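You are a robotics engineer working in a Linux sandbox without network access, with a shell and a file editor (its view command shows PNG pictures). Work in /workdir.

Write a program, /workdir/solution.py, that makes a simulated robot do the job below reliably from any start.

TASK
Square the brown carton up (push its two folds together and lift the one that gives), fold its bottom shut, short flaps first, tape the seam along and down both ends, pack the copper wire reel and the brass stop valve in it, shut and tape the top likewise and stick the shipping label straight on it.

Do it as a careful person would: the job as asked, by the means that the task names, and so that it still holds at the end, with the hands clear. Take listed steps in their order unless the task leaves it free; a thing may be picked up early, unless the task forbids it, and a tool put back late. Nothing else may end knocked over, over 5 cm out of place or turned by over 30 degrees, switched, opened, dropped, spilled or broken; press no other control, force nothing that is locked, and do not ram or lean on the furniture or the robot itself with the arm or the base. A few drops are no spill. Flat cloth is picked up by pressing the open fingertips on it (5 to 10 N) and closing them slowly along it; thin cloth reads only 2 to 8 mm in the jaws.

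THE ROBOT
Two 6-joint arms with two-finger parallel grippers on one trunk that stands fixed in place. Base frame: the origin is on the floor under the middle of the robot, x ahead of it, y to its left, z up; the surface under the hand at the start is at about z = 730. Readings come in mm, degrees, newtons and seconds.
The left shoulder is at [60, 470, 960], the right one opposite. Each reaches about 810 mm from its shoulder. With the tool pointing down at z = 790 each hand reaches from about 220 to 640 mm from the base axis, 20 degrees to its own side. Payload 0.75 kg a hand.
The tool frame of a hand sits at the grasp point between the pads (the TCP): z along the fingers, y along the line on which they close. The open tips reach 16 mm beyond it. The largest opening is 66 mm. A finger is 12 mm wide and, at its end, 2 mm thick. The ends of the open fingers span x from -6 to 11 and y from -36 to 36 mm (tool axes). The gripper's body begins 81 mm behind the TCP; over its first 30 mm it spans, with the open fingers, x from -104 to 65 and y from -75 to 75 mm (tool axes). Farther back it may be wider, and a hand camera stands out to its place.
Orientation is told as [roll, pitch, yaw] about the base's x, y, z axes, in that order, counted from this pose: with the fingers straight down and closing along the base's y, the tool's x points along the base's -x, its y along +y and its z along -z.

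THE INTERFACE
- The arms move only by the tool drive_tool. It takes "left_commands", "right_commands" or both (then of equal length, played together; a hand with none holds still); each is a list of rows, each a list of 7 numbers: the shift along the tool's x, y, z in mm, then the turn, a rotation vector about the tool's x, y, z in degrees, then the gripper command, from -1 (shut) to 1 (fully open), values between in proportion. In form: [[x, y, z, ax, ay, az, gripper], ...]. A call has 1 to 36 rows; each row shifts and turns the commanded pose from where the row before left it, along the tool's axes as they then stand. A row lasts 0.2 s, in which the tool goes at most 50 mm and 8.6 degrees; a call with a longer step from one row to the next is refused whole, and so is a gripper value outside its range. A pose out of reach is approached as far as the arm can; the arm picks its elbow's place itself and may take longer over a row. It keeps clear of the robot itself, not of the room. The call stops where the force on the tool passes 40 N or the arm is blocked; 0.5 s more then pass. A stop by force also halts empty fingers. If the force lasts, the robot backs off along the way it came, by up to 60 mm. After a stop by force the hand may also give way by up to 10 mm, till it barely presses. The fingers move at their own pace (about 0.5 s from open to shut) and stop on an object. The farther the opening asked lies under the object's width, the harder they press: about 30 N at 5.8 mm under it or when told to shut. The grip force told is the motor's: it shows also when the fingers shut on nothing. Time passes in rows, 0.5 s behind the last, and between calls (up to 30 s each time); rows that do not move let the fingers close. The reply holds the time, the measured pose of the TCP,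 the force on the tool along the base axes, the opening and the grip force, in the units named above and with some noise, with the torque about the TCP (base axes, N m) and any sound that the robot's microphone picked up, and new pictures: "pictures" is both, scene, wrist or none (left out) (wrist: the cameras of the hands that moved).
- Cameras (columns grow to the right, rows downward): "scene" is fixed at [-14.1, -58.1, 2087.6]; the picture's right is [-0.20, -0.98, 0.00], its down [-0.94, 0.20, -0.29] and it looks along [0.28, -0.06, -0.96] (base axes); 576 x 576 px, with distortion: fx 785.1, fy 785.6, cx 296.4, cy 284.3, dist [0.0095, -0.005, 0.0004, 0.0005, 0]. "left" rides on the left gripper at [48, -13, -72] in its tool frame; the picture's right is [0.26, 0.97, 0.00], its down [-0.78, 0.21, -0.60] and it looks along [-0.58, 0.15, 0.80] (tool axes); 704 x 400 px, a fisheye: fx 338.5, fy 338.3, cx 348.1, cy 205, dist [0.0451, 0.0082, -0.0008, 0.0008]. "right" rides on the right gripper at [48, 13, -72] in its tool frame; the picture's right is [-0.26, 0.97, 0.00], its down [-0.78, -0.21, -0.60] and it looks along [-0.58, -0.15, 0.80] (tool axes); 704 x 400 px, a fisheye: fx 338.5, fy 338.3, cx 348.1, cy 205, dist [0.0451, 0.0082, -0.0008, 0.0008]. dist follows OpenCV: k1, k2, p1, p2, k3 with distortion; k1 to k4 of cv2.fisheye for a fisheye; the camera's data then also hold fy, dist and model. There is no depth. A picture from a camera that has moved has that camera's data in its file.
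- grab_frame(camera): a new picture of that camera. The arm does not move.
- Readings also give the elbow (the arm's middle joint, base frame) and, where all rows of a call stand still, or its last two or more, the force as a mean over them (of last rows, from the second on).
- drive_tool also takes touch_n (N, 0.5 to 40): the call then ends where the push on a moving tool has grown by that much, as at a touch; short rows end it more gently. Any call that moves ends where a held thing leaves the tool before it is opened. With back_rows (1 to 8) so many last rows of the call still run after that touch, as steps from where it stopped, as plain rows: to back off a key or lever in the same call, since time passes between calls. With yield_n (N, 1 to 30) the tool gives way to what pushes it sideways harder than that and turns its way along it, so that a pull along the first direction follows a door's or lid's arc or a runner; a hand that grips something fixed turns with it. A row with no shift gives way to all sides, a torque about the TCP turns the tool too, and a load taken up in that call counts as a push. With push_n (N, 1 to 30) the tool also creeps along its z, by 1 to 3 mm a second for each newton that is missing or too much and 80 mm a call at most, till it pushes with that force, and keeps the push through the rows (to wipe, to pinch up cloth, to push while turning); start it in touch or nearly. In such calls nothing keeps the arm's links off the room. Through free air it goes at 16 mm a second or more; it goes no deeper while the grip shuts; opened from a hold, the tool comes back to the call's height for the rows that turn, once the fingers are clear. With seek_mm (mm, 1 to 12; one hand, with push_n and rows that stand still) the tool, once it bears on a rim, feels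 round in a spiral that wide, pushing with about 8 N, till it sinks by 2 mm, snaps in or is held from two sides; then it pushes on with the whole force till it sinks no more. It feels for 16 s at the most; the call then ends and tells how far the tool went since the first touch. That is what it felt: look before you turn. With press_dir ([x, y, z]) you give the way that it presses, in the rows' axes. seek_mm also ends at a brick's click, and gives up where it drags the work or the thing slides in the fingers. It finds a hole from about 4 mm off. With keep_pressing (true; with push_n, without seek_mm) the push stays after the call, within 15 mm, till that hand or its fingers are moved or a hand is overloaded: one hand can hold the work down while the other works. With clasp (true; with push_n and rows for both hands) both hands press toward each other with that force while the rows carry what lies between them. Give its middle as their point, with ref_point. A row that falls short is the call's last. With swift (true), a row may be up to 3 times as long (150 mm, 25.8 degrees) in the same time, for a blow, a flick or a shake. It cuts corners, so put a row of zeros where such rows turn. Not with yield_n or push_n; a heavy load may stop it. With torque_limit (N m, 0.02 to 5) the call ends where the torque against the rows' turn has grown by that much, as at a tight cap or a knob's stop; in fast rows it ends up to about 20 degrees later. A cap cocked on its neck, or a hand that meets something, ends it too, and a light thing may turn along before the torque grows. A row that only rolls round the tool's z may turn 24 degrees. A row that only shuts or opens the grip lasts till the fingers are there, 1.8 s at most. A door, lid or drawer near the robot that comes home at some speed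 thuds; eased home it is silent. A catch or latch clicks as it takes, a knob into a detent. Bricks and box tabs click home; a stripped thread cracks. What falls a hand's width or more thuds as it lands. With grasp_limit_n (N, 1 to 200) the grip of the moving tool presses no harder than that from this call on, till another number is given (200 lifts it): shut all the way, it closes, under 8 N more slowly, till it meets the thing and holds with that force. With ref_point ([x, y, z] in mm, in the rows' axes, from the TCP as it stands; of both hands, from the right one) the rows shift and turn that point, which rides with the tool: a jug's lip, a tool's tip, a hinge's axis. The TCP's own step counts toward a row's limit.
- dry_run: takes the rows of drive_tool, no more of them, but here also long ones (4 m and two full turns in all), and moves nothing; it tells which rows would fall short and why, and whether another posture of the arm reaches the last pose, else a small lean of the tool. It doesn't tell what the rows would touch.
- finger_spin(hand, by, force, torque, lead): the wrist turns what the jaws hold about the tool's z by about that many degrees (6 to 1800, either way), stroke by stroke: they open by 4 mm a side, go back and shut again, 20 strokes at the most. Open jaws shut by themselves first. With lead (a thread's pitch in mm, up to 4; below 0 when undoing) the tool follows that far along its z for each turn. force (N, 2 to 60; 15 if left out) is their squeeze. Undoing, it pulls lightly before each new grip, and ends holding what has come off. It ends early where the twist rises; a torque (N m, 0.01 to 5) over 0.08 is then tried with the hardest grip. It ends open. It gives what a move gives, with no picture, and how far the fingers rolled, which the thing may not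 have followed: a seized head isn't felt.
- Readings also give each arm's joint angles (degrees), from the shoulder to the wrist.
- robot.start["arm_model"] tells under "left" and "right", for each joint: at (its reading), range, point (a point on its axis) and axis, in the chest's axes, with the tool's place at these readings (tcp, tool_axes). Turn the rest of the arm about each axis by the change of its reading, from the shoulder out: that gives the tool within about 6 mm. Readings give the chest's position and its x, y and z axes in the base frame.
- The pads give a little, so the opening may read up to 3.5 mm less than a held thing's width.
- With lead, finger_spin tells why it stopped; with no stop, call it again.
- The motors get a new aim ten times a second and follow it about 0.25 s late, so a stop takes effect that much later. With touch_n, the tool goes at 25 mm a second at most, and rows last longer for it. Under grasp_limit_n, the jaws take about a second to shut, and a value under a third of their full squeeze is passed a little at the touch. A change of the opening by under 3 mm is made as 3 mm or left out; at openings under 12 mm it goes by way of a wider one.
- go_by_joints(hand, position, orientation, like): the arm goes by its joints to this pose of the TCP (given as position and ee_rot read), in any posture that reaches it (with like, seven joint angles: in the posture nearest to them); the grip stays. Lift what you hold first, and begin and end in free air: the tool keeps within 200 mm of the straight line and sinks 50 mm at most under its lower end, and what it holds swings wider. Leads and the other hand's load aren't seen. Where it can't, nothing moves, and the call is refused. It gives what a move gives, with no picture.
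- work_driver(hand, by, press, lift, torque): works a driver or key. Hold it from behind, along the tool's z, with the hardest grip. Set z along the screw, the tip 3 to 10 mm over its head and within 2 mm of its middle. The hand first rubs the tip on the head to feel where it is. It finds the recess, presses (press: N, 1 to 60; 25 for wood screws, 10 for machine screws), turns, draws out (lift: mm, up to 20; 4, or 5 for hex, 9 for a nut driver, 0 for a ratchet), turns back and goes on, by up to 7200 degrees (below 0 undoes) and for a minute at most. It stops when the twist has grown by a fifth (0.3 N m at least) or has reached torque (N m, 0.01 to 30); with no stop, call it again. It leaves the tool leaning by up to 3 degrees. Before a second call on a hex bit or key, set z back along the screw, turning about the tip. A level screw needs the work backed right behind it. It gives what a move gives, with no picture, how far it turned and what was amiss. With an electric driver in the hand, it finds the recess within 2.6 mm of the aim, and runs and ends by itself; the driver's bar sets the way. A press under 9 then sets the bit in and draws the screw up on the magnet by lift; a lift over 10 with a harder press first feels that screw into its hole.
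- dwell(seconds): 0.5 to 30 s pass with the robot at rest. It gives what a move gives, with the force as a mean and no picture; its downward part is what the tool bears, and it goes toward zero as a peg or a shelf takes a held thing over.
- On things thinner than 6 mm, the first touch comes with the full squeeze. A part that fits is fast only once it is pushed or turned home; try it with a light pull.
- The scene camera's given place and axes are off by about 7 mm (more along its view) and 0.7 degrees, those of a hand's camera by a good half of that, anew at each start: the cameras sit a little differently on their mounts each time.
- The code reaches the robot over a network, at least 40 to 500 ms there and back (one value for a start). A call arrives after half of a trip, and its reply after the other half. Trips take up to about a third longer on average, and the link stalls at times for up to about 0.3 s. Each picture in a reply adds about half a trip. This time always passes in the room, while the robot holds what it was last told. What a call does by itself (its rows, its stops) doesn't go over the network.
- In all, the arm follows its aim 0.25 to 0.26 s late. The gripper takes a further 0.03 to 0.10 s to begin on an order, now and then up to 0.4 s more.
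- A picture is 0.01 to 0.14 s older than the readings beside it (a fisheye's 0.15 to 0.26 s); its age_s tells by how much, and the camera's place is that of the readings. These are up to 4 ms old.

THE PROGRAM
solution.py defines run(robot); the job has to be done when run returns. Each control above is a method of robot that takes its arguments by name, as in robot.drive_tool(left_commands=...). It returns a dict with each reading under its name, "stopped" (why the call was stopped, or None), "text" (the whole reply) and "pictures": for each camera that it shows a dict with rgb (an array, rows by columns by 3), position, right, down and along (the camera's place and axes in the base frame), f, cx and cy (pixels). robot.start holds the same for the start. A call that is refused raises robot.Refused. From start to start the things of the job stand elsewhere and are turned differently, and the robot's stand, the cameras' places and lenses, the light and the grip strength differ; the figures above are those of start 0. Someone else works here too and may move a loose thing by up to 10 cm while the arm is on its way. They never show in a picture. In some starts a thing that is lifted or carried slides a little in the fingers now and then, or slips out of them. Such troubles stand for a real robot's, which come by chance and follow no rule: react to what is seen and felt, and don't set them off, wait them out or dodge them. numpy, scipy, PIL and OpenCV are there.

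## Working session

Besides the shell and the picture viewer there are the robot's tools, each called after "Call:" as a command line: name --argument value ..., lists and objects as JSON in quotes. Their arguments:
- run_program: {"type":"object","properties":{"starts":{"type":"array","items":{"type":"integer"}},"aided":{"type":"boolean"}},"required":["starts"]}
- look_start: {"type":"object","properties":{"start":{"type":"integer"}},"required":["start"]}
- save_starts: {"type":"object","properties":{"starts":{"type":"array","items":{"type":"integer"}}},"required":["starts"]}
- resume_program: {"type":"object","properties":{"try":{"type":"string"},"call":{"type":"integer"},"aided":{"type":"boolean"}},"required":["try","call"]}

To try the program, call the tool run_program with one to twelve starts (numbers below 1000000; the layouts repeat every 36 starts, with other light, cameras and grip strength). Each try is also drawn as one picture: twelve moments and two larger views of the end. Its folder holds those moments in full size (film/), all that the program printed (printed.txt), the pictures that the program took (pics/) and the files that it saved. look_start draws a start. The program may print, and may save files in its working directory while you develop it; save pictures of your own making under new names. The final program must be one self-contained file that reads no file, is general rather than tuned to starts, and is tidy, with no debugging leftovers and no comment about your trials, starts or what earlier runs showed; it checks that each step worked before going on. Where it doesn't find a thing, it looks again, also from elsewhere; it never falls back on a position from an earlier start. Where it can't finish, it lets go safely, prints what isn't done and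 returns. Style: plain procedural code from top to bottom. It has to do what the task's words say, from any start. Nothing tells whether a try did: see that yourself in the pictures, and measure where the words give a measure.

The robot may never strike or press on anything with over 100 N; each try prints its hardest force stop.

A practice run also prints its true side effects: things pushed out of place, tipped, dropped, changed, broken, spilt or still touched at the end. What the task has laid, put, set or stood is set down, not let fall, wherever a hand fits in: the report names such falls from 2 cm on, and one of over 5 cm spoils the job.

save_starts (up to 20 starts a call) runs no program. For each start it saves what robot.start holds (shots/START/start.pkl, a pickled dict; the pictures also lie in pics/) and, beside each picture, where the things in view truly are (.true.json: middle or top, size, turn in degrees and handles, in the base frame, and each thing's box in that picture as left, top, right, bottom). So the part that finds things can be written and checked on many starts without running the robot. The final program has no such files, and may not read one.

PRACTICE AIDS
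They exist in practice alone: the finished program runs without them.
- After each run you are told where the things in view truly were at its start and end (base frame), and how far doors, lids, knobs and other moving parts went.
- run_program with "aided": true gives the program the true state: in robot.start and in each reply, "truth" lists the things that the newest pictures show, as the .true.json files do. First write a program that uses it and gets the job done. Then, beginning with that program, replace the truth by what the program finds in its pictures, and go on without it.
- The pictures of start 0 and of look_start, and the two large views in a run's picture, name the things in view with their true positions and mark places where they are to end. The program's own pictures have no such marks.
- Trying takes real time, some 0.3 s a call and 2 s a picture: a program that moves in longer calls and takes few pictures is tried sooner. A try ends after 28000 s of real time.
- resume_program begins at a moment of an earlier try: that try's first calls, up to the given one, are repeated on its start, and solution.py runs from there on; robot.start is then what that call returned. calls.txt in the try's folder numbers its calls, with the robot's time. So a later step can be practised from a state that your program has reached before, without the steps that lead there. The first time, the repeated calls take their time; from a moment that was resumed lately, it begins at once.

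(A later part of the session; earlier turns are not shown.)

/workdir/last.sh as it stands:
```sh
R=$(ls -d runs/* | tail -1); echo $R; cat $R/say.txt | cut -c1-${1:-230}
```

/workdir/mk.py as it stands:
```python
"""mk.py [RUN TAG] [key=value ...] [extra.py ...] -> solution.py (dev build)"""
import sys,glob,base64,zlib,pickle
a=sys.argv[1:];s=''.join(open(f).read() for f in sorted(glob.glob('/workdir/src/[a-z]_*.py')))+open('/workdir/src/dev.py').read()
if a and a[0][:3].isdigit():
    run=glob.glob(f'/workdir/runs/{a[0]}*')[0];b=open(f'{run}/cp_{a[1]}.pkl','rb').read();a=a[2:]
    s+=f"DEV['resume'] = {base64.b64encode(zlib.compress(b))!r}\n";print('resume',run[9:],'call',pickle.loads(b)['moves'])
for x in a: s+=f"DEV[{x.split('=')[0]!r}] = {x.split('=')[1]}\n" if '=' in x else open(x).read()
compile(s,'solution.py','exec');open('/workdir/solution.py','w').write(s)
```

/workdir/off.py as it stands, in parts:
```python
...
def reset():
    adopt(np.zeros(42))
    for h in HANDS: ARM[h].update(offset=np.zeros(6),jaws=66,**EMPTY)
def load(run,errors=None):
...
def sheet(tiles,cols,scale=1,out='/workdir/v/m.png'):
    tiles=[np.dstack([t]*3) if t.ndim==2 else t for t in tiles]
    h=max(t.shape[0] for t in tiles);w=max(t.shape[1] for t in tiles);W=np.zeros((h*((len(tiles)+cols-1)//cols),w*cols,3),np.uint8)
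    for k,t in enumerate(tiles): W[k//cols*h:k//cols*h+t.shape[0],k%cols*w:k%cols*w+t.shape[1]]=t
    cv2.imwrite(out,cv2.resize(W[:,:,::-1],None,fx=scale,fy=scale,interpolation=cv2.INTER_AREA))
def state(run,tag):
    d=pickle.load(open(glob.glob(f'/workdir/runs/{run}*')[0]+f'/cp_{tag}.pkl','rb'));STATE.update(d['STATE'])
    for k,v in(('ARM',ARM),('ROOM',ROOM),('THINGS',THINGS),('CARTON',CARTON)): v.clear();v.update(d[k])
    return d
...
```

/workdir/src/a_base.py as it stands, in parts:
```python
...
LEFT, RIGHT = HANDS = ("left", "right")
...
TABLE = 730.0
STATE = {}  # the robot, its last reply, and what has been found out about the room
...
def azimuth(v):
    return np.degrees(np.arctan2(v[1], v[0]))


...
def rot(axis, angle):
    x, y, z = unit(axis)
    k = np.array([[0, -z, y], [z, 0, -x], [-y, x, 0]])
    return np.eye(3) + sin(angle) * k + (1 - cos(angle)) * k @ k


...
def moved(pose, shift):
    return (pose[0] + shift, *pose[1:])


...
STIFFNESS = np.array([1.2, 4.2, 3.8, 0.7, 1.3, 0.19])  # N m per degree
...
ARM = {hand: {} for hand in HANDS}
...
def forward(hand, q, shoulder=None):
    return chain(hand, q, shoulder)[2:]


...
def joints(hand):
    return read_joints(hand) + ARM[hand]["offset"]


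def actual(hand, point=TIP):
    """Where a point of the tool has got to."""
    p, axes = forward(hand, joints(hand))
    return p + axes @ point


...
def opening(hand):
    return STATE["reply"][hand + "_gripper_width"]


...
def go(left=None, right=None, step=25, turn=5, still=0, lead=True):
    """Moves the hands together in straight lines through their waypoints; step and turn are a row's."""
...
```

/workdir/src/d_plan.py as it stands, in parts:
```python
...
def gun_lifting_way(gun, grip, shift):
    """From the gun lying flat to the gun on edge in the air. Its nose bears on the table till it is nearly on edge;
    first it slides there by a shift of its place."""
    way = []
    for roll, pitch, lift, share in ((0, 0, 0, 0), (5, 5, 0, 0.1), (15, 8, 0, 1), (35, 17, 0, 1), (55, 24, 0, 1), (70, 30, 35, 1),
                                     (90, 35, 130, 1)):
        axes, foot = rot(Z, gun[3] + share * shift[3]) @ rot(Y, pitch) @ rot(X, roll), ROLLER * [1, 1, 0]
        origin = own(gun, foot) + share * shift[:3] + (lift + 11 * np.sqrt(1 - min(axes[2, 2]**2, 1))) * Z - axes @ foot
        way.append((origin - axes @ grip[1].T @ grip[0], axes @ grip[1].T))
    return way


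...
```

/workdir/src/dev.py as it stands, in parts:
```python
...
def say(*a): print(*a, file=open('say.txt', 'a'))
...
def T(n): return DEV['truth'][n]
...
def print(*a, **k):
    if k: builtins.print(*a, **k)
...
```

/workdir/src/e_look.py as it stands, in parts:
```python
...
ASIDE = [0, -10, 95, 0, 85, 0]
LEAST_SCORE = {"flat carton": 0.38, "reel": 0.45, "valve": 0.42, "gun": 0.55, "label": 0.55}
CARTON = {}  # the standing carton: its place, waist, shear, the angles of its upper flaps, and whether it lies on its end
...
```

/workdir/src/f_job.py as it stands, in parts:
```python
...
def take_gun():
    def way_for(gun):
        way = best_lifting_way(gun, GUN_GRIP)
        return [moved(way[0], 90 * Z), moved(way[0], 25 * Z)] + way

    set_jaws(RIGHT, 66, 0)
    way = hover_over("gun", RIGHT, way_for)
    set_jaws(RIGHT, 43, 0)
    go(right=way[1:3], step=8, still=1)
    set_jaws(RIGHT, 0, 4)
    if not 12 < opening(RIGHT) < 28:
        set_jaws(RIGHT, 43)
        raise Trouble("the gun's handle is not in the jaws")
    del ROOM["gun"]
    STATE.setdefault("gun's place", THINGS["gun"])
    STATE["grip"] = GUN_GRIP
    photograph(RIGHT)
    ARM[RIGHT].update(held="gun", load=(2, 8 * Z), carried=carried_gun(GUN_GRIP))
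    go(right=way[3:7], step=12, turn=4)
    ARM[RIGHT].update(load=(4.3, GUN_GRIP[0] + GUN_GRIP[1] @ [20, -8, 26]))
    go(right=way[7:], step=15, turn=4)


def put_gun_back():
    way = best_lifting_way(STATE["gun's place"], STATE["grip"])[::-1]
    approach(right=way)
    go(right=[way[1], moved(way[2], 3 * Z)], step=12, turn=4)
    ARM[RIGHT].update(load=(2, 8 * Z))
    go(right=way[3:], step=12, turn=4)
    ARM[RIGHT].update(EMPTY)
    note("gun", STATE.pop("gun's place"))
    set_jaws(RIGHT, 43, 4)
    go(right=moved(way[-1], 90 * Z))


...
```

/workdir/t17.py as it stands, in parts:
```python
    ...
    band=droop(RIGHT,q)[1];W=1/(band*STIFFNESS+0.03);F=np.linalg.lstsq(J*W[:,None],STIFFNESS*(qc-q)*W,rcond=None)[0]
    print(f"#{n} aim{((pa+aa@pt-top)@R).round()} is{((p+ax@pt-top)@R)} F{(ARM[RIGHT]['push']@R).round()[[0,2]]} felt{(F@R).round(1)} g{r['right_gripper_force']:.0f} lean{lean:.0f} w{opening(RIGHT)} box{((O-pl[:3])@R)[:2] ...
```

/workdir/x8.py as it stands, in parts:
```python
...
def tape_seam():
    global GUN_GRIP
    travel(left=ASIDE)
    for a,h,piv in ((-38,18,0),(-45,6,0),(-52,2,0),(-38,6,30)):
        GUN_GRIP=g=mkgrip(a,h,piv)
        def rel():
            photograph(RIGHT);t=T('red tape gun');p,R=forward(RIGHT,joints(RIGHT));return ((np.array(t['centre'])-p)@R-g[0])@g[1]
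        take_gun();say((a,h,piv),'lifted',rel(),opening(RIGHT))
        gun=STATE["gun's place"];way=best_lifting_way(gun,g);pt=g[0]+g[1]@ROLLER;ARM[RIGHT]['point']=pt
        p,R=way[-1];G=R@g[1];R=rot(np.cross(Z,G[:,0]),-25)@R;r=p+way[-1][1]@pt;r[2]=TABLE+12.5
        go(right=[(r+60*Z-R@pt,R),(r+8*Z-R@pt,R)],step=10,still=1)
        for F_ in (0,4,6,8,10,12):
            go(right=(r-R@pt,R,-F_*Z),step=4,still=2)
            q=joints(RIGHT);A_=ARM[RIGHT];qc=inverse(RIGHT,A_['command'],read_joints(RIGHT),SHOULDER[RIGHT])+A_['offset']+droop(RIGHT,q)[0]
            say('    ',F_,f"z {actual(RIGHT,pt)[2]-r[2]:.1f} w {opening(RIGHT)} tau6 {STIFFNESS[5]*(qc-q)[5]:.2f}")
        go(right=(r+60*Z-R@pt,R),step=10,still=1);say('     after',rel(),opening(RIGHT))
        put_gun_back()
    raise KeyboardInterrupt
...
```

Call:
resume_program --try "074_start3" --call 107 --aided true

```text
start 3: the program ran to its end; ended at 486 s after 76 calls; force stops 0; side effects: none; picture: runs/075_start3/film.png
truly, at the start (base frame, mm): brown carton middle [389.0, -171.0, 732.0], turned -86.0 degrees; copper wire reel middle [346.0, 140.0, 749.0], turned 105.0 degrees; brown carton inside top [344.0, -174.0, 808.0], turned -86.0 degrees; brass stop valve middle [481.0, 74.0, 750.0], turned -79.0 degrees; shipping label middle [561.0, 100.0, 805.0], turned -86.0 degrees; brown carton left wall middle [386.0, -135.0, 738.0], turned to 2.0 degrees (shut 90.0, open 0.0); brown carton left top flap middle [471.0, -130.0, 738.0], turned to 0.0 degrees (shut 90.0, open 0.0); brown carton front top flap middle [477.0, -165.0, 732.0], turned to 0.0 degrees (shut 90.0, open 0.0); brown carton back wall middle [399.0, -320.0, 741.0], turned to 178.0 degrees (shut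 90.0, open 0.0); brown carton left bottom flap middle [302.0, -141.0, 738.0], turned to 0.0 degrees (shut 90.0, open 0.0); brown carton front bottom flap middle [300.0, -176.0, 732.0], turned to 0.0 degrees (shut 90.0, open 0.0); brown carton back top flap middle [487.0, -314.0, 741.0], turned to 0.0 degrees (shut 90.0, open 0.0); terminal block middle [357.0, 283.0, 748.0], turned -90.0 degrees; terminal cover middle [481.0, 286.0, 751.0], turned -90.0 degrees; brown carton back bottom flap middle [310.0, -326.0, 741.0], turned to 0.0 degrees (shut 90.0, open 0.0); shaft cap middle [419.0, 325.0, 746.0], turned -90.0 degrees
truly, at the end (base frame, mm): brown carton middle [408.0, -34.0, 856.0], turned 180.0 degrees; copper wire reel middle [346.0, 140.0, 749.0], turned 105.0 degrees; brown carton inside top [408.0, -111.0, 901.0], turned 180.0 degrees; brass stop valve middle [481.0, 74.0, 750.0], turned -79.0 degrees; shipping label middle [561.0, 100.0, 805.0], turned -86.0 degrees; red tape gun middle [450.0, -543.0, 759.0], turned -11.0 degrees; backing plate middle [338.0, -730.0, 749.0], turned -88.0 degrees; brake drum middle [523.0, -722.0, 756.0], turned -90.0 degrees; ball bearing middle [419.0, 435.0, 745.0], turned -90.0 degrees; ball bearing middle [357.0, 435.0, 745.0], turned -90.0 degrees; thumb nut middle [419.0, 380.0, 747.0], turned 90.0 degrees; thumb nut middle [357.0, 380.0, 747.0], turned 90.0 degrees; shaft sleeve middle [481.0, 435.0, 745.0], turned -90.0 degrees; brown carton back wall middle [413.0, -188.0, 856.0], turned to 87.8 degrees (shut 90.0, open 0.0); thumb nut middle [481.0, 380.0, 747.0], turned 90.0 degrees; brown carton back top flap middle [413.0, -187.0, 768.0], turned to 1.4 degrees (shut 90.0, open 0.0)
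truly, parts that move: brown carton left wall turns from 90 (shut) to 0 (open) degrees: 2 at the start, 2 to 135 on the way, 92.2 at the end; brown carton left top flap turns from 90 (shut) to 0 (open) degrees: 0 at the start, 0 to 0 on the way, 0 at the end; brown carton front top flap turns from 90 (shut) to 0 (open) degrees: 0 at the start, -0.9 to 0.8 on the way, 0.8 at the end; brown carton back wall turns from 90 (shut) to 0 (open) degrees: 178 at the start, 45 to 178 on the way, 87.8 at the end; brown carton left bottom flap turns from 90 (shut) to 0 (open) degrees: 0 at the start, 0 to 147.9 on the way, 87.1 at the end; brown carton front bottom flap turns from 90 (shut) to 0 (open) degrees: 0 at the start, -1.5 to 0 on the way, -1.4 at the end; brown carton back top flap turns from 90 (shut) to 0 (open) degrees: 0 at the start, -0.3 to 1.5 on the way, 1.4 at the end; brown carton back bottom flap turns from 90 (shut) to 0 (open) degrees: 0 at the start, 0 to 0.7 on the way, 0.3 at the end
```

```bash
cd /workdir; ./last.sh 150| grep -vE "take_gun|put_gun"
```

```text
runs/075_start3
== 3 call 107 t326.2
   spot gun [ 449. -545.   -9.] err [9.1, 2.7, -0.5] sc 0.67
(-38, 18, 0) lifted [-5. -3. 31.] 21.8
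     0 z 4.8 w 21.8 tau6 -0.21
     4 z 2.7 w 21.8 tau6 0.33
     6 z 2.3 w 21.8 tau6 0.68
     8 z 0.6 w 21.8 tau6 0.91
     10 z -0.9 w 21.8 tau6 1.16
     12 z -1.6 w 21.8 tau6 1.47
     after [-6. -1. 30.] 21.8
   spot gun [ 451. -543.   -9.] err [9.5, 2.5, -0.5] sc 0.66
(-45, 6, 0) lifted [-1. -2. 20.] 21.8
     0 z 4.5 w 21.8 tau6 -0.13
     4 z 4.0 w 21.8 tau6 0.55
     6 z 2.6 w 21.8 tau6 0.77
     8 z 1.8 w 21.8 tau6 1.10
     10 z 1.6 w 21.8 tau6 1.47
     12 z 1.4 w 21.8 tau6 1.82
     after [-3. -2. 20.] 21.8
   spot gun [ 456. -542.  -11.] err [8.6, 2.8, -0.6] sc 0.64
(-52, 2, 0) lifted [-3. -3. 14.] 21.6
     0 z 7.5 w 21.6 tau6 0.15
     4 z 4.5 w 21.6 tau6 0.70
     6 z 3.8 w 21.6 tau6 1.02
     8 z 0.5 w 21.6 tau6 1.21
     10 z -0.6 w 21.6 tau6 1.51
     12 z -5.1 w 21.6 tau6 1.59
     after [-1. -5. 18.] 21.8
   spot gun False  sc 0.53
   spot gun [ 460. -541.  -12.] err [9.7, 2.2, -0.5] sc 0.58
== t1 call 183 t486.2
ERR KeyboardInterrupt() [('accomplish', 1825), ('let_go', 1932)]
== err call 183 t486.2
```

```bash
cd /workdir; cat > t21.py <<'E'
"""t21.py RUN A B: the true gun in the right tool's axes"""
exec(open('/workdir/off.py').read())
run=glob.glob(f'/workdir/runs/{sys.argv[1]}*')[0];D=pickle.load(open(run+'/log.pkl','rb'));reset()
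cps=sorted(pickle.load(open(f,'rb'))['moves'] for f in glob.glob(run+'/cp_*.pkl'));first=cps[0] if cps and cps[0]>2 else 0
for i,r in enumerate(D['log']):
    n=i+first
    if not int(sys.argv[2])<=n<=int(sys.argv[3]) or r['control'] in('grab_frame','start'): continue
    STATE['reply']=r
    for h in HANDS: ARM[h].update(r['arm'][h])
    g=[t for t in r.get('truth') or [] if 'gun' in t['name']];p,ax=forward(RIGHT,joints(RIGHT))
    if g and opening(RIGHT)<50: g=g[0];print(f"#{n} tip z {actual(RIGHT)[2]-TABLE:.1f} w{opening(RIGHT)} gun",((np.array(g['centre'])-p)@ax).round(),g['yaw'],g['tilt'],'hand yaw',round(azimuth(-ax[:,0])),'tilt',round(np.degrees(np.arccos(-ax[2,2]))))
E
python3 t21.py 075 107 183 | awk 'NR<=6 || (NR>=16 && NR<=22) || (NR>=32&&NR<=38)'; cat > t22.py <<'E'
exec(open('/workdir/off.py').read())
run=sys.argv[1];d=state(run,sys.argv[2]);V,_=load(run,d['STATE']['errors'])
V=[v for v in V if v['camera']=='right' and v['jaws']['right']<30];print([v['index'] for v in V])
sheet([v['rgb'] for v in V],3,0.7)
E
python3 t22.py 075_start3 3
```

```text
#112 tip z 17.6 w42.8 gun [-28.  13.   5.] -8.0 0 hand yaw -9 tilt 0
#113 tip z 17.3 w21.8 gun [-28.  15.   4.] -10.0 0 hand yaw -9 tilt 0
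#115 tip z 116.3 w21.8 gun [-30.  13.   5.] -9.0 58 hand yaw -9 tilt 58
#116 tip z 272.4 w21.8 gun [-31.  13.   3.] -7.0 91 hand yaw -8 tilt 90
#118 tip z 88.0 w21.8 gun [-30.  16.   4.] -8.0 90 hand yaw -8 tilt 90
#119 tip z 82.3 w21.8 gun [-29.  16.   3.] -8.0 90 hand yaw -8 tilt 90
#130 tip z 18.9 w42.8 gun [-29.  16.   6.] -9.0 0 hand yaw -9 tilt 0
#131 tip z 107.5 w42.8 gun [-30.  16.  95.] -9.0 0 hand yaw -8 tilt 0
#135 tip z 5.0 w42.8 gun [-36.  13.  -8.] -9.0 0 hand yaw -10 tilt 0
#136 tip z 4.8 w21.8 gun [-36.  15.  -8.] -10.0 0 hand yaw -9 tilt 0
#138 tip z 113.7 w21.8 gun [-38.  14.  -6.] -9.0 58 hand yaw -10 tilt 58
#139 tip z 275.8 w21.8 gun [-42.  14.   2.] 6.0 94 hand yaw -9 tilt 90
#141 tip z 88.0 w21.8 gun [-40.  16.   2.] 3.0 89 hand yaw -9 tilt 90
#152 tip z 8.4 w21.8 gun [-37.  16.  -6.] -10.0 6 hand yaw -9 tilt 0
#153 tip z 6.8 w42.8 gun [-38.  12.  -6.] -10.0 0 hand yaw -9 tilt 0
#154 tip z 96.4 w42.8 gun [-37.  13.  84.] -10.0 0 hand yaw -9 tilt 0
#158 tip z 2.9 w42.8 gun [-42.  11. -10.] -10.0 0 hand yaw -10 tilt 0
#159 tip z 2.4 w21.8 gun [-42.  15. -10.] -12.0 0 hand yaw -11 tilt 0
#161 tip z 114.5 w21.8 gun [-44.  13.  -8.] -11.0 57 hand yaw -11 tilt 58
#162 tip z 280.0 w21.6 gun [-47.  14.   4.] 8.0 94 hand yaw -10 tilt 90
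[7, 10, 19, 30, 33, 42, 53, 56, 65]
```

View /workdir/v/m.png

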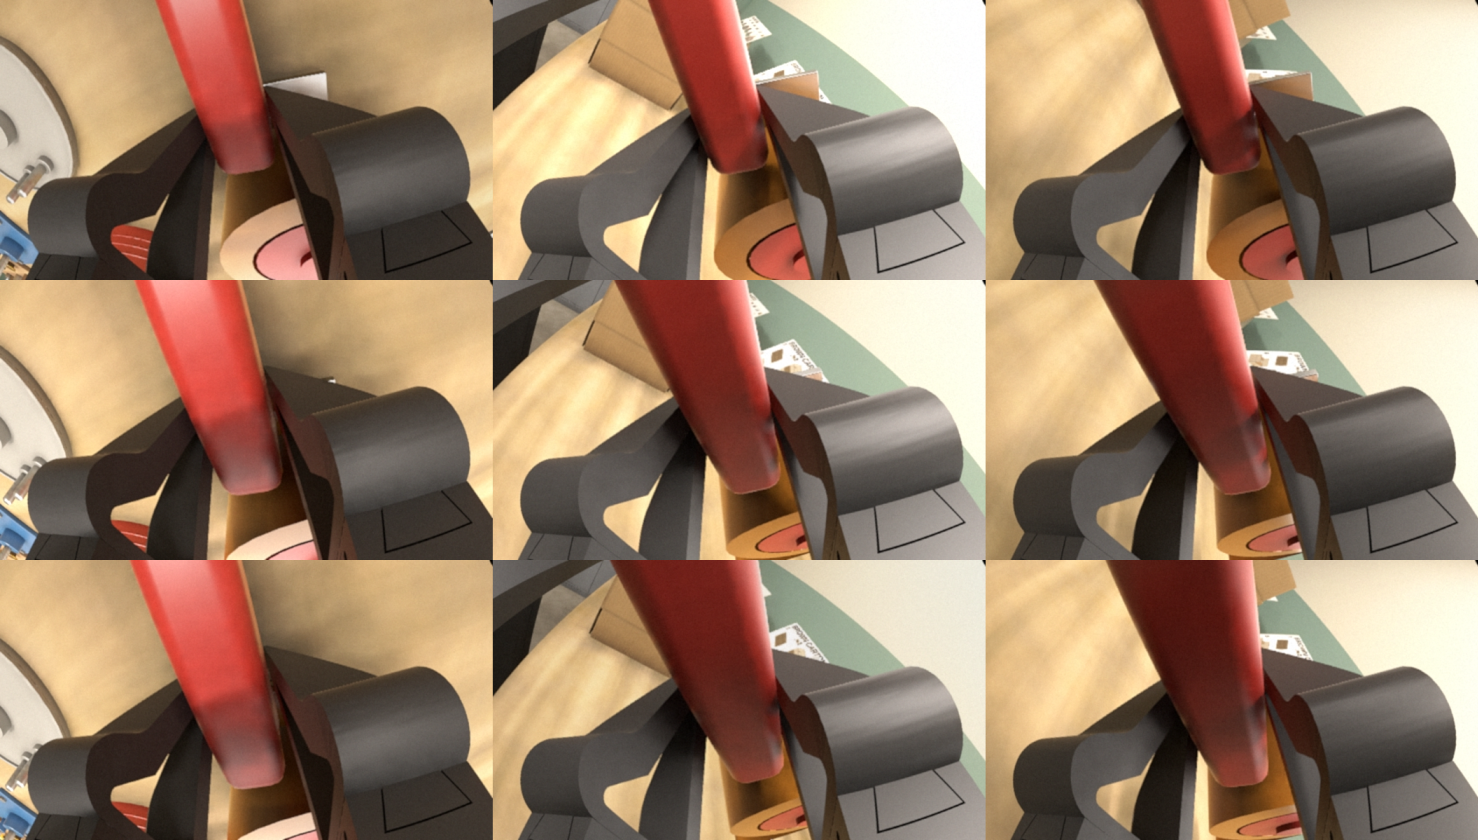

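```bash
cd /workdir; python3 - <<'E'
def sub(f,a,b):
    s=open(f).read(); assert s.count(a)==1,(f,a,s.count(a)); open(f,'w').write(s.replace(a,b))
A,B,C,D,E,F=[f'/workdir/src/{x}.py' for x in ('a_base','b_camera','c_find','d_plan','e_look','f_job')]
sub(D,'''(55, 24, 0, 1), (70, 30, 35, 1),
                                     (90, 35, 130, 1)):''','''(55, 25, 0, 1), (75, 33, 0, 1),
                                     (90, 38, 0, 1), (90, 38, 20, 1), (90, 38, 130, 1)):''')
sub(D,"Its nose bears on the table till it is nearly on edge;","Its nose bears on the table till it is on edge;")
sub(F,"go(right=way[3:7], step=12, turn=4)","go(right=way[3:-2], step=12, turn=4)")
sub(F,"go(right=way[7:], step=15, turn=4)","go(right=way[-2:], step=15, turn=4)")
sub(F,"go(right=[way[1], moved(way[2], 3 * Z)], step=12, turn=4)","go(right=[way[1], moved(way[2], 2 * Z)], step=12, turn=4)")
s=open('x8.py').read()
s=s.replace("R=rot(np.cross(Z,G[:,0]),-25)@R;","").replace("((-38,18,0),(-45,6,0),(-52,2,0),(-38,6,30))","((-38,18,0),(-41,10,0),(-43,5,0),(-36,7,30))").replace("(0,4,6,8,10,12)","(0,4,6,8,10,12,14)")
s=s.replace("        for F_ in","        o=''\n        for F_ in").replace("""say('    ',F_,f"z {actual(RIGHT,pt)[2]-r[2]:.1f} w {opening(RIGHT)} tau6 {STIFFNESS[5]*(qc-q)[5]:.2f}")""","""o+=f" [{actual(RIGHT,pt)[2]-r[2]:.0f} {opening(RIGHT)} {STIFFNESS[5]*(qc-q)[5]:.2f}]" """).replace("say('     after',rel(),opening(RIGHT))","say(o,'after',rel(),opening(RIGHT))")
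open('x8.py','w').write(s)
sub(E,'"gun": 0.55','"gun": 0.5')
E
python3 mk.py 074_start3 3 most=0 x8.py
```

```text
resume runs/074_start3 call 107
```

Call:
resume_program --try "074_start3" --call 107 --aided true

```text
start 3: the program ran to its end; ended at 532 s after 82 calls; force stops 0; side effects: none; picture: runs/076_start3/film.png
truly, at the start (base frame, mm): brown carton middle [389.0, -171.0, 732.0], turned -86.0 degrees; copper wire reel middle [346.0, 140.0, 749.0], turned 105.0 degrees; brown carton inside top [344.0, -174.0, 808.0], turned -86.0 degrees; brass stop valve middle [481.0, 74.0, 750.0], turned -79.0 degrees; shipping label middle [561.0, 100.0, 805.0], turned -86.0 degrees; brown carton left wall middle [386.0, -135.0, 738.0], turned to 2.0 degrees (shut 90.0, open 0.0); brown carton left top flap middle [471.0, -130.0, 738.0], turned to 0.0 degrees (shut 90.0, open 0.0); brown carton front top flap middle [477.0, -165.0, 732.0], turned to 0.0 degrees (shut 90.0, open 0.0); brown carton back wall middle [399.0, -320.0, 741.0], turned to 178.0 degrees (shut 90.0, open 0.0); brown carton left bottom flap middle [302.0, -141.0, 738.0], turned to 0.0 degrees (shut 90.0, open 0.0); brown carton front bottom flap middle [300.0, -176.0, 732.0], turned to 0.0 degrees (shut 90.0, open 0.0); brown carton back top flap middle [487.0, -314.0, 741.0], turned to 0.0 degrees (shut 90.0, open 0.0); terminal block middle [357.0, 283.0, 748.0], turned -90.0 degrees; terminal cover middle [481.0, 286.0, 751.0], turned -90.0 degrees; brown carton back bottom flap middle [310.0, -326.0, 741.0], turned to 0.0 degrees (shut 90.0, open 0.0); shaft cap middle [419.0, 325.0, 746.0], turned -90.0 degrees
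truly, at the end (base frame, mm): brown carton middle [408.0, -34.0, 856.0], turned 180.0 degrees; copper wire reel middle [346.0, 140.0, 749.0], turned 105.0 degrees; brown carton inside top [408.0, -111.0, 901.0], turned 180.0 degrees; brass stop valve middle [481.0, 74.0, 750.0], turned -79.0 degrees; shipping label middle [561.0, 100.0, 805.0], turned -86.0 degrees; red tape gun middle [451.0, -540.0, 759.0], turned -10.0 degrees; backing plate middle [345.0, -731.0, 749.0], turned -90.0 degrees; brake drum middle [530.0, -725.0, 756.0], turned -90.0 degrees; ball bearing middle [419.0, 435.0, 745.0], turned -90.0 degrees; ball bearing middle [357.0, 435.0, 745.0], turned -90.0 degrees; thumb nut middle [419.0, 380.0, 747.0], turned 90.0 degrees; thumb nut middle [357.0, 380.0, 747.0], turned 90.0 degrees; brown carton back wall middle [413.0, -188.0, 856.0], turned to 87.8 degrees (shut 90.0, open 0.0); brown carton back top flap middle [413.0, -187.0, 768.0], turned to 1.4 degrees (shut 90.0, open 0.0); thumb nut middle [481.0, 380.0, 747.0], turned 90.0 degrees; shaft cap middle [419.0, 325.0, 746.0], turned -90.0 degrees
truly, parts that move: brown carton left wall turns from 90 (shut) to 0 (open) degrees: 2 at the start, 2 to 92.2 on the way, 92.2 at the end; brown carton left top flap turns from 90 (shut) to 0 (open) degrees: 0 at the start, 0 to 0 on the way, 0 at the end; brown carton front top flap turns from 90 (shut) to 0 (open) degrees: 0 at the start, 0 to 0.8 on the way, 0.8 at the end; brown carton back wall turns from 90 (shut) to 0 (open) degrees: 178 at the start, 87.8 to 178 on the way, 87.8 at the end; brown carton left bottom flap turns from 90 (shut) to 0 (open) degrees: 0 at the start, 0 to 87.1 on the way, 87.1 at the end; brown carton front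 bottom flap turns from 90 (shut) to 0 (open) degrees: 0 at the start, -1.4 to 0 on the way, -1.4 at the end; brown carton back top flap turns from 90 (shut) to 0 (open) degrees: 0 at the start, 0 to 1.4 on the way, 1.4 at the end; brown carton back bottom flap turns from 90 (shut) to 0 (open) degrees: 0 at the start, 0 to 0.3 on the way, 0.3 at the end
```

```bash
cd /workdir; ./last.sh 190| grep -vE "take_gun|put_gun"
```

```text
runs/076_start3
== 3 call 107 t326.2
   spot gun [ 449. -545.   -9.] err [9.1, 2.7, -0.7] sc 0.67
(-38, 18, 0) lifted [-3. -2. 32.] 21.8
 [2 21.8 -0.13] [1 21.8 0.43] [-0 21.8 0.66] [-5 22.1 0.79] [-8 22.4 0.90] [-10 22.7 1.08] [-13 23.0 1.29] after [-3. -3. 32.] 21.8
   spot gun [ 452. -542.   -9.] err [9.2, 3.2, -0.3] sc 0.62
(-41, 10, 0) lifted [-3. -3. 31.] 21.8
 [2 21.8 -0.13] [1 21.8 0.48] [-0 21.8 0.70] [-3 22.1 0.88] [-8 22.7 0.90] [-13 23.0 0.91] [-15 23.5 1.16] after [-3. -3. 30.] 21.8
   spot gun [ 457. -539.   -9.] err [9.0, 3.2, -0.5] sc 0.61
(-43, 5, 0) lifted [-4. -3. 30.] 21.8
 [2 21.8 -0.11] [1 21.8 0.45] [-1 22.1 0.68] [-4 22.1 0.83] [-8 22.7 0.91] [-11 23.0 0.95] [-15 23.5 1.20] after [-4. -4. 30.] 21.8
   spot gun [ 461. -538.   -9.] err [10.1, 2.3, 0.5] sc 0.57
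   #187 t529.7   right hand out of reach, approached as far as the arm can: row 5 (row 5: the arm can't take that pose from this posture; short by 4.0 mm and 1.0 degrees)
== t1 call 189 t531.7
ERR KeyboardInterrupt() [('accomplish', 1825), ('let_go', 1932)]
== err call 189 t531.7
```

```bash
cd /workdir; python3 - <<'E'
s=open('t17.py').read()
s=s.replace("felt{(F@R).round(1)} g{r['right_gripper_force']:.0f}","F6 {STIFFNESS[5]*(qc-q)[5]:.2f}/{(J@R[:,0])[5]:.3f} ax{np.degrees((R.T@G[:,2])[[0,2]]).round()}")
open('t17.py','w').write(s)
E
python3 t17.py 074_start3 129 144 | cut -c1-150; echo;  python3 t17.py 070_start1 257 268 | cut -c1-150; echo; python3 t17.py 061_start1 112 128 | cut -c1-150
```

```text
#129 aim[135.  -0. -54.] is[135.7   1.3 -47.1] F[0. 0.] F6 0.06/-0.180 ax[ 0. -1.] lean10 w21.8 box[-3. -2.] gun [-35.  13.   6.] 
#130 aim[127.   0. -54.] is[118.1   4.9 -54.1] F[-5.  0.] F6 0.69/-0.180 ax[ 1. -1.] lean9 w22.4 box[-3. -2.] gun [-35.  16.   5.] 
#131 aim[127.   0. -54.] is[113.4   6.  -53.5] F[-6.  0.] F6 0.65/-0.180 ax[ 1. -1.] lean7 w22.7 box[-3. -2.] gun [-35.  17.   4.] 
#132 aim[127.  -0. -54.] is[108.9   8.2 -53.3] F[-7.  0.] F6 0.72/-0.180 ax[ 1. -1.] lean7 w23.0 box[-3. -2.] gun [-34.  18.   5.] 
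#133 aim[127.  -0. -54.] is[103.8  10.  -53.7] F[-8.  0.] F6 0.76/-0.179 ax[ 2. -1.] lean6 w23.5 box[-3. -2.] gun [-34.  19.   5.] 
#134 aim[127.  -0. -54.] is[ 99.8  11.3 -53.3] F[-9.  0.] F6 0.76/-0.179 ax[ 2. -1.] lean5 w23.8 box[-3. -2.] gun [-34.  19.   4.] 
#135 aim[106.   0.  16.] is[104.9   0.8  17.3] F[0. 0.] F6 -0.16/-0.175 ax[-0. -1.] lean24 w21.8 box[-3. -2.] gun [-37.  14.   4.] 
#136 aim[106.   0.  16.] is[105.2   0.3  18.1] F[0. 0.] F6 -0.13/-0.175 ax[-0. -0.] lean24 w21.8 box[-3. -2.] gun [-37.  14.   5.] 
#137 aim[30. -0. 12.] is[32.2 -3.8 12.4] F[ 0. -6.] F6 0.47/-0.157 ax[-0.  0.] lean40 w21.8 box[-3. -2.] gun [-36.  15.   5.] rip, rip, rip, rip, rip
#138 aim[30. -0. 12.] is[30.  -2.2 12.5] F[ 0. -6.] F6 0.48/-0.157 ax[-0.  0.] lean40 w21.8 box[-3.  0.] gun [-36.  15.   6.] 
#139 aim[-100.    0.   13.] is[-99.5  -2.2   9.9] F[ 0. -7.] F6 0.59/-0.150 ax[-0.  0.] lean45 w22.1 box[-3.  1.] gun [-35.  16.   6.] rip, rip, rip, 
#140 aim[-100.    0.   13.] is[-100.    -2.3    9.4] F[ 0. -7.] F6 0.63/-0.150 ax[-0.  0.] lean45 w22.1 box[-3.  1.] gun [-35.  17.   6.] 
#141 aim[-126.   -0.  -26.] is[-113.4   -3.   -17.3] F[6. 0.] F6 -0.36/-0.119 ax[-2. -1.] lean59 w23.0 box[-3.  1.] gun [-37.  12.   5.] 
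#142 aim[-127.    0.  -47.] is[-111.6   -5.1  -39.8] F[6. 0.] F6 -0.54/-0.122 ax[-2. -1.] lean58 w23.2 box[-3.  1.] gun [-37.  11.   6.] 
#143 aim[-127.   -0.  -47.] is[-109.1   -5.   -39.8] F[6. 0.] F6 -0.22/-0.138 ax[-2. -0.] lean51 w23.2 box[-3.  2.] gun [-38.  10.   6.] 
#144 aim[-127.   -0.  -47.] is[-109.6   -4.1  -40.4] F[6. 0.] F6 -0.21/-0.147 ax[-2. -0.] lean46 w23.2 box[-3.  2.] gun [-39.  10.   6.] snap

#257 aim[135.  -0. -44.] is[133.9   2.3 -39.5] F[0. 0.] F6 -0.06/-0.180 ax[ 0. -0.] lean10 w21.7 box[0. 0.] gun [-36.  18.   6.] 
#258 aim[126.  -0. -44.] is[120.1   2.5 -43.5] F[-5.  0.] F6 0.75/-0.180 ax[ 0. -0.] lean9 w21.8 box[0. 0.] gun [-36.  19.   6.] rip
#259 aim[106.  -0.  16.] is[105.4   1.   15.5] F[0. 0.] F6 -0.19/-0.175 ax[-0. -0.] lean24 w21.7 box[-0.  0.] gun [-37.  18.   7.] rip, rip
#260 aim[106.  -0.  16.] is[105.2   1.   15.6] F[0. 0.] F6 -0.18/-0.175 ax[-0. -0.] lean24 w21.7 box[-0.  0.] gun [-38.  18.   7.] 
#261 aim[30. -0. 13.] is[32.4 -2.7 11. ] F[ 0. -6.] F6 0.44/-0.157 ax[-0.  0.] lean40 w21.7 box[-0.  0.] gun [-36.  18.   6.] rip, rip, rip, rip, rip
#262 aim[30. -0. 13.] is[31.6 -2.7 11.2] F[ 0. -6.] F6 0.44/-0.157 ax[-0.  0.] lean40 w21.7 box[ 1. -1.] gun [-37.  19.   6.] 
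#263 aim[-100.   -0.   13.] is[-99.4  -1.1  10.2] F[ 0. -7.] F6 0.73/-0.149 ax[-0.  0.] lean45 w21.7 box[ 1. -1.] gun [-37.  20.   5.] rip, rip, rip, 
#264 aim[-100.   -0.   13.] is[-100.2   -2.    10.1] F[ 0. -7.] F6 0.66/-0.149 ax[-0.  1.] lean45 w21.7 box[ 1. -1.] gun [-36.  19.   5.] 
#265 aim[-127.   -0.  -18.] is[-122.4    1.5  -15.7] F[6. 0.] F6 -0.81/-0.118 ax[-1. -1.] lean60 w21.8 box[ 1. -1.] gun [-37.  18.   5.] rip
#266 aim[-127.   -0.  -37.] is[-120.3    1.4  -34.8] F[6. 0.] F6 -0.83/-0.118 ax[-1. -1.] lean60 w22.0 box[ 1. -1.] gun [-38.  17.   6.] rip
#267 aim[-127.    0.  -37.] is[-114.9   -0.2  -31.7] F[6. 0.] F6 -0.55/-0.137 ax[-1. -1.] lean51 w22.6 box[ 1. -1.] gun [-38.  15.   5.] 
#268 aim[-126.    0.  -37.] is[-114.4    0.   -31.3] F[6. 0.] F6 -0.47/-0.147 ax[-1. -1.] lean46 w22.6 box[ 1. -1.] gun [-39.  15.   5.] snap

#112 aim[165.  -0.  30.] is[161.7   3.3  35.3] F[0. 0.] F6 -0.02/-0.180 ax[ 0. -1.] lean15 w21.7 box[0. 0.] gun [-38.  18.   7.] 
#113 aim[165.  -0.  30.] is[162.1   3.4  35.2] F[0. 0.] F6 -0.03/-0.180 ax[ 0. -1.] lean15 w21.7 box[-3. 10.] gun [-38.  19.   7.] 
#114 aim[135.  -0. -55.] is[133.6   1.9 -50.6] F[0. 0.] F6 -0.05/-0.180 ax[ 0. -1.] lean10 w21.7 box[-3. 10.] gun [-37.  18.   7.] 
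#115 aim[104.  -0.  16.] is[105.7   0.5  19.7] F[0. 0.] F6 -0.08/-0.175 ax[-0. -0.] lean25 w21.7 box[-3. 10.] gun [-38.  19.   6.] rip
#116 aim[30. -0. 12.] is[27.8 -2.2 11.6] F[ 0. -7.] F6 0.35/-0.158 ax[-0.  1.] lean39 w21.7 box[-3.  6.] gun [-37.  19.   6.] rip, rip, rip, rip, rip
#117 aim[30. -0. 12.] is[27.3 -2.3 11.7] F[ 0. -7.] F6 0.35/-0.158 ax[-0.  1.] lean39 w21.7 box[-3.  6.] gun [-37.  19.   7.] 
#118 aim[-100.   -0.   12.] is[-101.9   -0.2   10.7] F[ 0. -7.] F6 0.42/-0.151 ax[-0.  0.] lean44 w21.7 box[-3.  6.] gun [-37.  19.   6.] rip, rip, ri
#119 aim[-100.   -0.   12.] is[-102.2   -0.3   10.6] F[ 0. -7.] F6 0.46/-0.150 ax[-0.  0.] lean44 w21.7 box[-3.  5.] gun [-37.  20.   6.] 
#120 aim[-126.   -0.  -32.] is[-121.9    0.9  -26.7] F[6. 0.] F6 -0.85/-0.129 ax[-1. -1.] lean55 w22.2 box[-3.  6.] gun [-39.  16.   6.] rip
#121 aim[-127.   -0.  -55.] is[-121.7    0.4  -50.5] F[6. 0.] F6 -0.86/-0.129 ax[-1. -1.] lean55 w22.2 box[-3.  6.] gun [-38.  16.   6.] rip
#122 aim[-127.   -0.  -55.] is[-116.    -1.3  -47.9] F[6. 0.] F6 -0.55/-0.145 ax[-1. -0.] lean47 w22.6 box[-2.  6.] gun [-40.  14.   6.] snap
#123 aim[-160.   -0.   50.] is[-161.9    2.2   52.3] F[0. 0.] F6 -0.07/-0.164 ax[ 0. -0.] lean35 w22.7 box[-2.  6.] gun [-39.  15.   6.] 
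#124 aim[-160.   -0.   50.] is[-161.2    2.1   54.2] F[0. 0.] F6 -0.13/-0.164 ax[ 0. -0.] lean35 w22.7 box[-3.  6.] gun [-40.  16.   5.] 
#125 aim[ 224. -315.  -38.] is[ 222.7 -314.9  -31.6] F[0. 0.] F6 -0.17/-0.129 ax[ 5. -0.] lean55 w22.6 box[-3.  6.] gun [-42.  14.   7.] 
#126 aim[ 230. -309. -152.] is[ 230.2 -305.4 -146. ] F[0. 0.] F6 0.02/-0.080 ax[17. 30.] lean66 w21.8 box[-3.  6.] gun [-40.  17.  12.] 
#127 aim[ 222. -287. -151.] is[ 220.2 -286.4 -147.4] F[0. 0.] F6 -0.00/-0.019 ax[ 0. 57.] lean90 w21.7 box[-3.  6.] gun [-39.  19.   7.] 
#128 aim[  41. -269. -161.] is[  39.8 -268.8 -157.6] F[0. 0.] F6 -0.04/-0.000 ax[-0. 57.] lean90 w42.7 box[-3.  6.] gun [-37.  18.   9.] 
```

```bash
cd /workdir; ls; wc -l src/*.py; cat mk.py
```

```text
cam.py
cases.py
col.py
dv.py
e10.py
e11.py
e11b.py
e12.py
e13.py
e14.py
e15.py
e16.py
e17.py
e18.py
e19.py
e2.py
e20.py
e21.py
e22.py
e23.py
e24.py
e25.py
e26.py
e27.py
e28.py
e29.py
e3.py
e30.py
e31.py
e32.py
e33.py
e34.py
e35.py
e36.py
e37.py
e38.py
e39.py
e4.py
e5.py
e6.py
e7.py
e8.py
e9.py
explore1.py
fake.py
fake2.py
fliplib.py
gunlib.py
kfit.py
kin.py
last.sh
lay.py
lib0.py
lib1.py
lib2.py
mk.py
mk.sh
mk2.sh
mont.py
off.py
pics
runs
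sag.py
sag2.py
sfm.py
shots
sm.py
solution.py
src
start0
stiff.py
survey_opt.py
survey_opt2.py
t.py
t1.py
t10.py
t11.py
t12.py
t13.py
t14.py
t15.py
t16.py
t17.py
t18.py
t19.py
t2.py
t20.py
t21.py
t22.py
t3.py
t4.py
t5.py
t6.py
t7.py
t8.py
t9.py
tl.py
truths.py
v
x1.py
x2.py
x3.py
x4.py
x5.py
x6.py
x7.py
x8.py
  416 src/a_base.py
  186 src/b_camera.py
  173 src/c_find.py
  445 src/d_plan.py
  106 src/dev.py
  170 src/e_look.py
  453 src/f_job.py
 1949 total
"""mk.py [RUN TAG] [key=value ...] [extra.py ...] -> solution.py (dev build)"""
import sys,glob,base64,zlib,pickle
a=sys.argv[1:];s=''.join(open(f).read() for f in sorted(glob.glob('/workdir/src/[a-z]_*.py')))+open('/workdir/src/dev.py').read()
if a and a[0][:3].isdigit():
    run=glob.glob(f'/workdir/runs/{a[0]}*')[0];b=open(f'{run}/cp_{a[1]}.pkl','rb').read();a=a[2:]
    s+=f"DEV['resume'] = {base64.b64encode(zlib.compress(b))!r}\n";print('resume',run[9:],'call',pickle.loads(b)['moves'])
for x in a: s+=f"DEV[{x.split('=')[0]!r}] = {x.split('=')[1]}\n" if '=' in x else open(x).read()
compile(s,'solution.py','exec');open('/workdir/solution.py','w').write(s)
```

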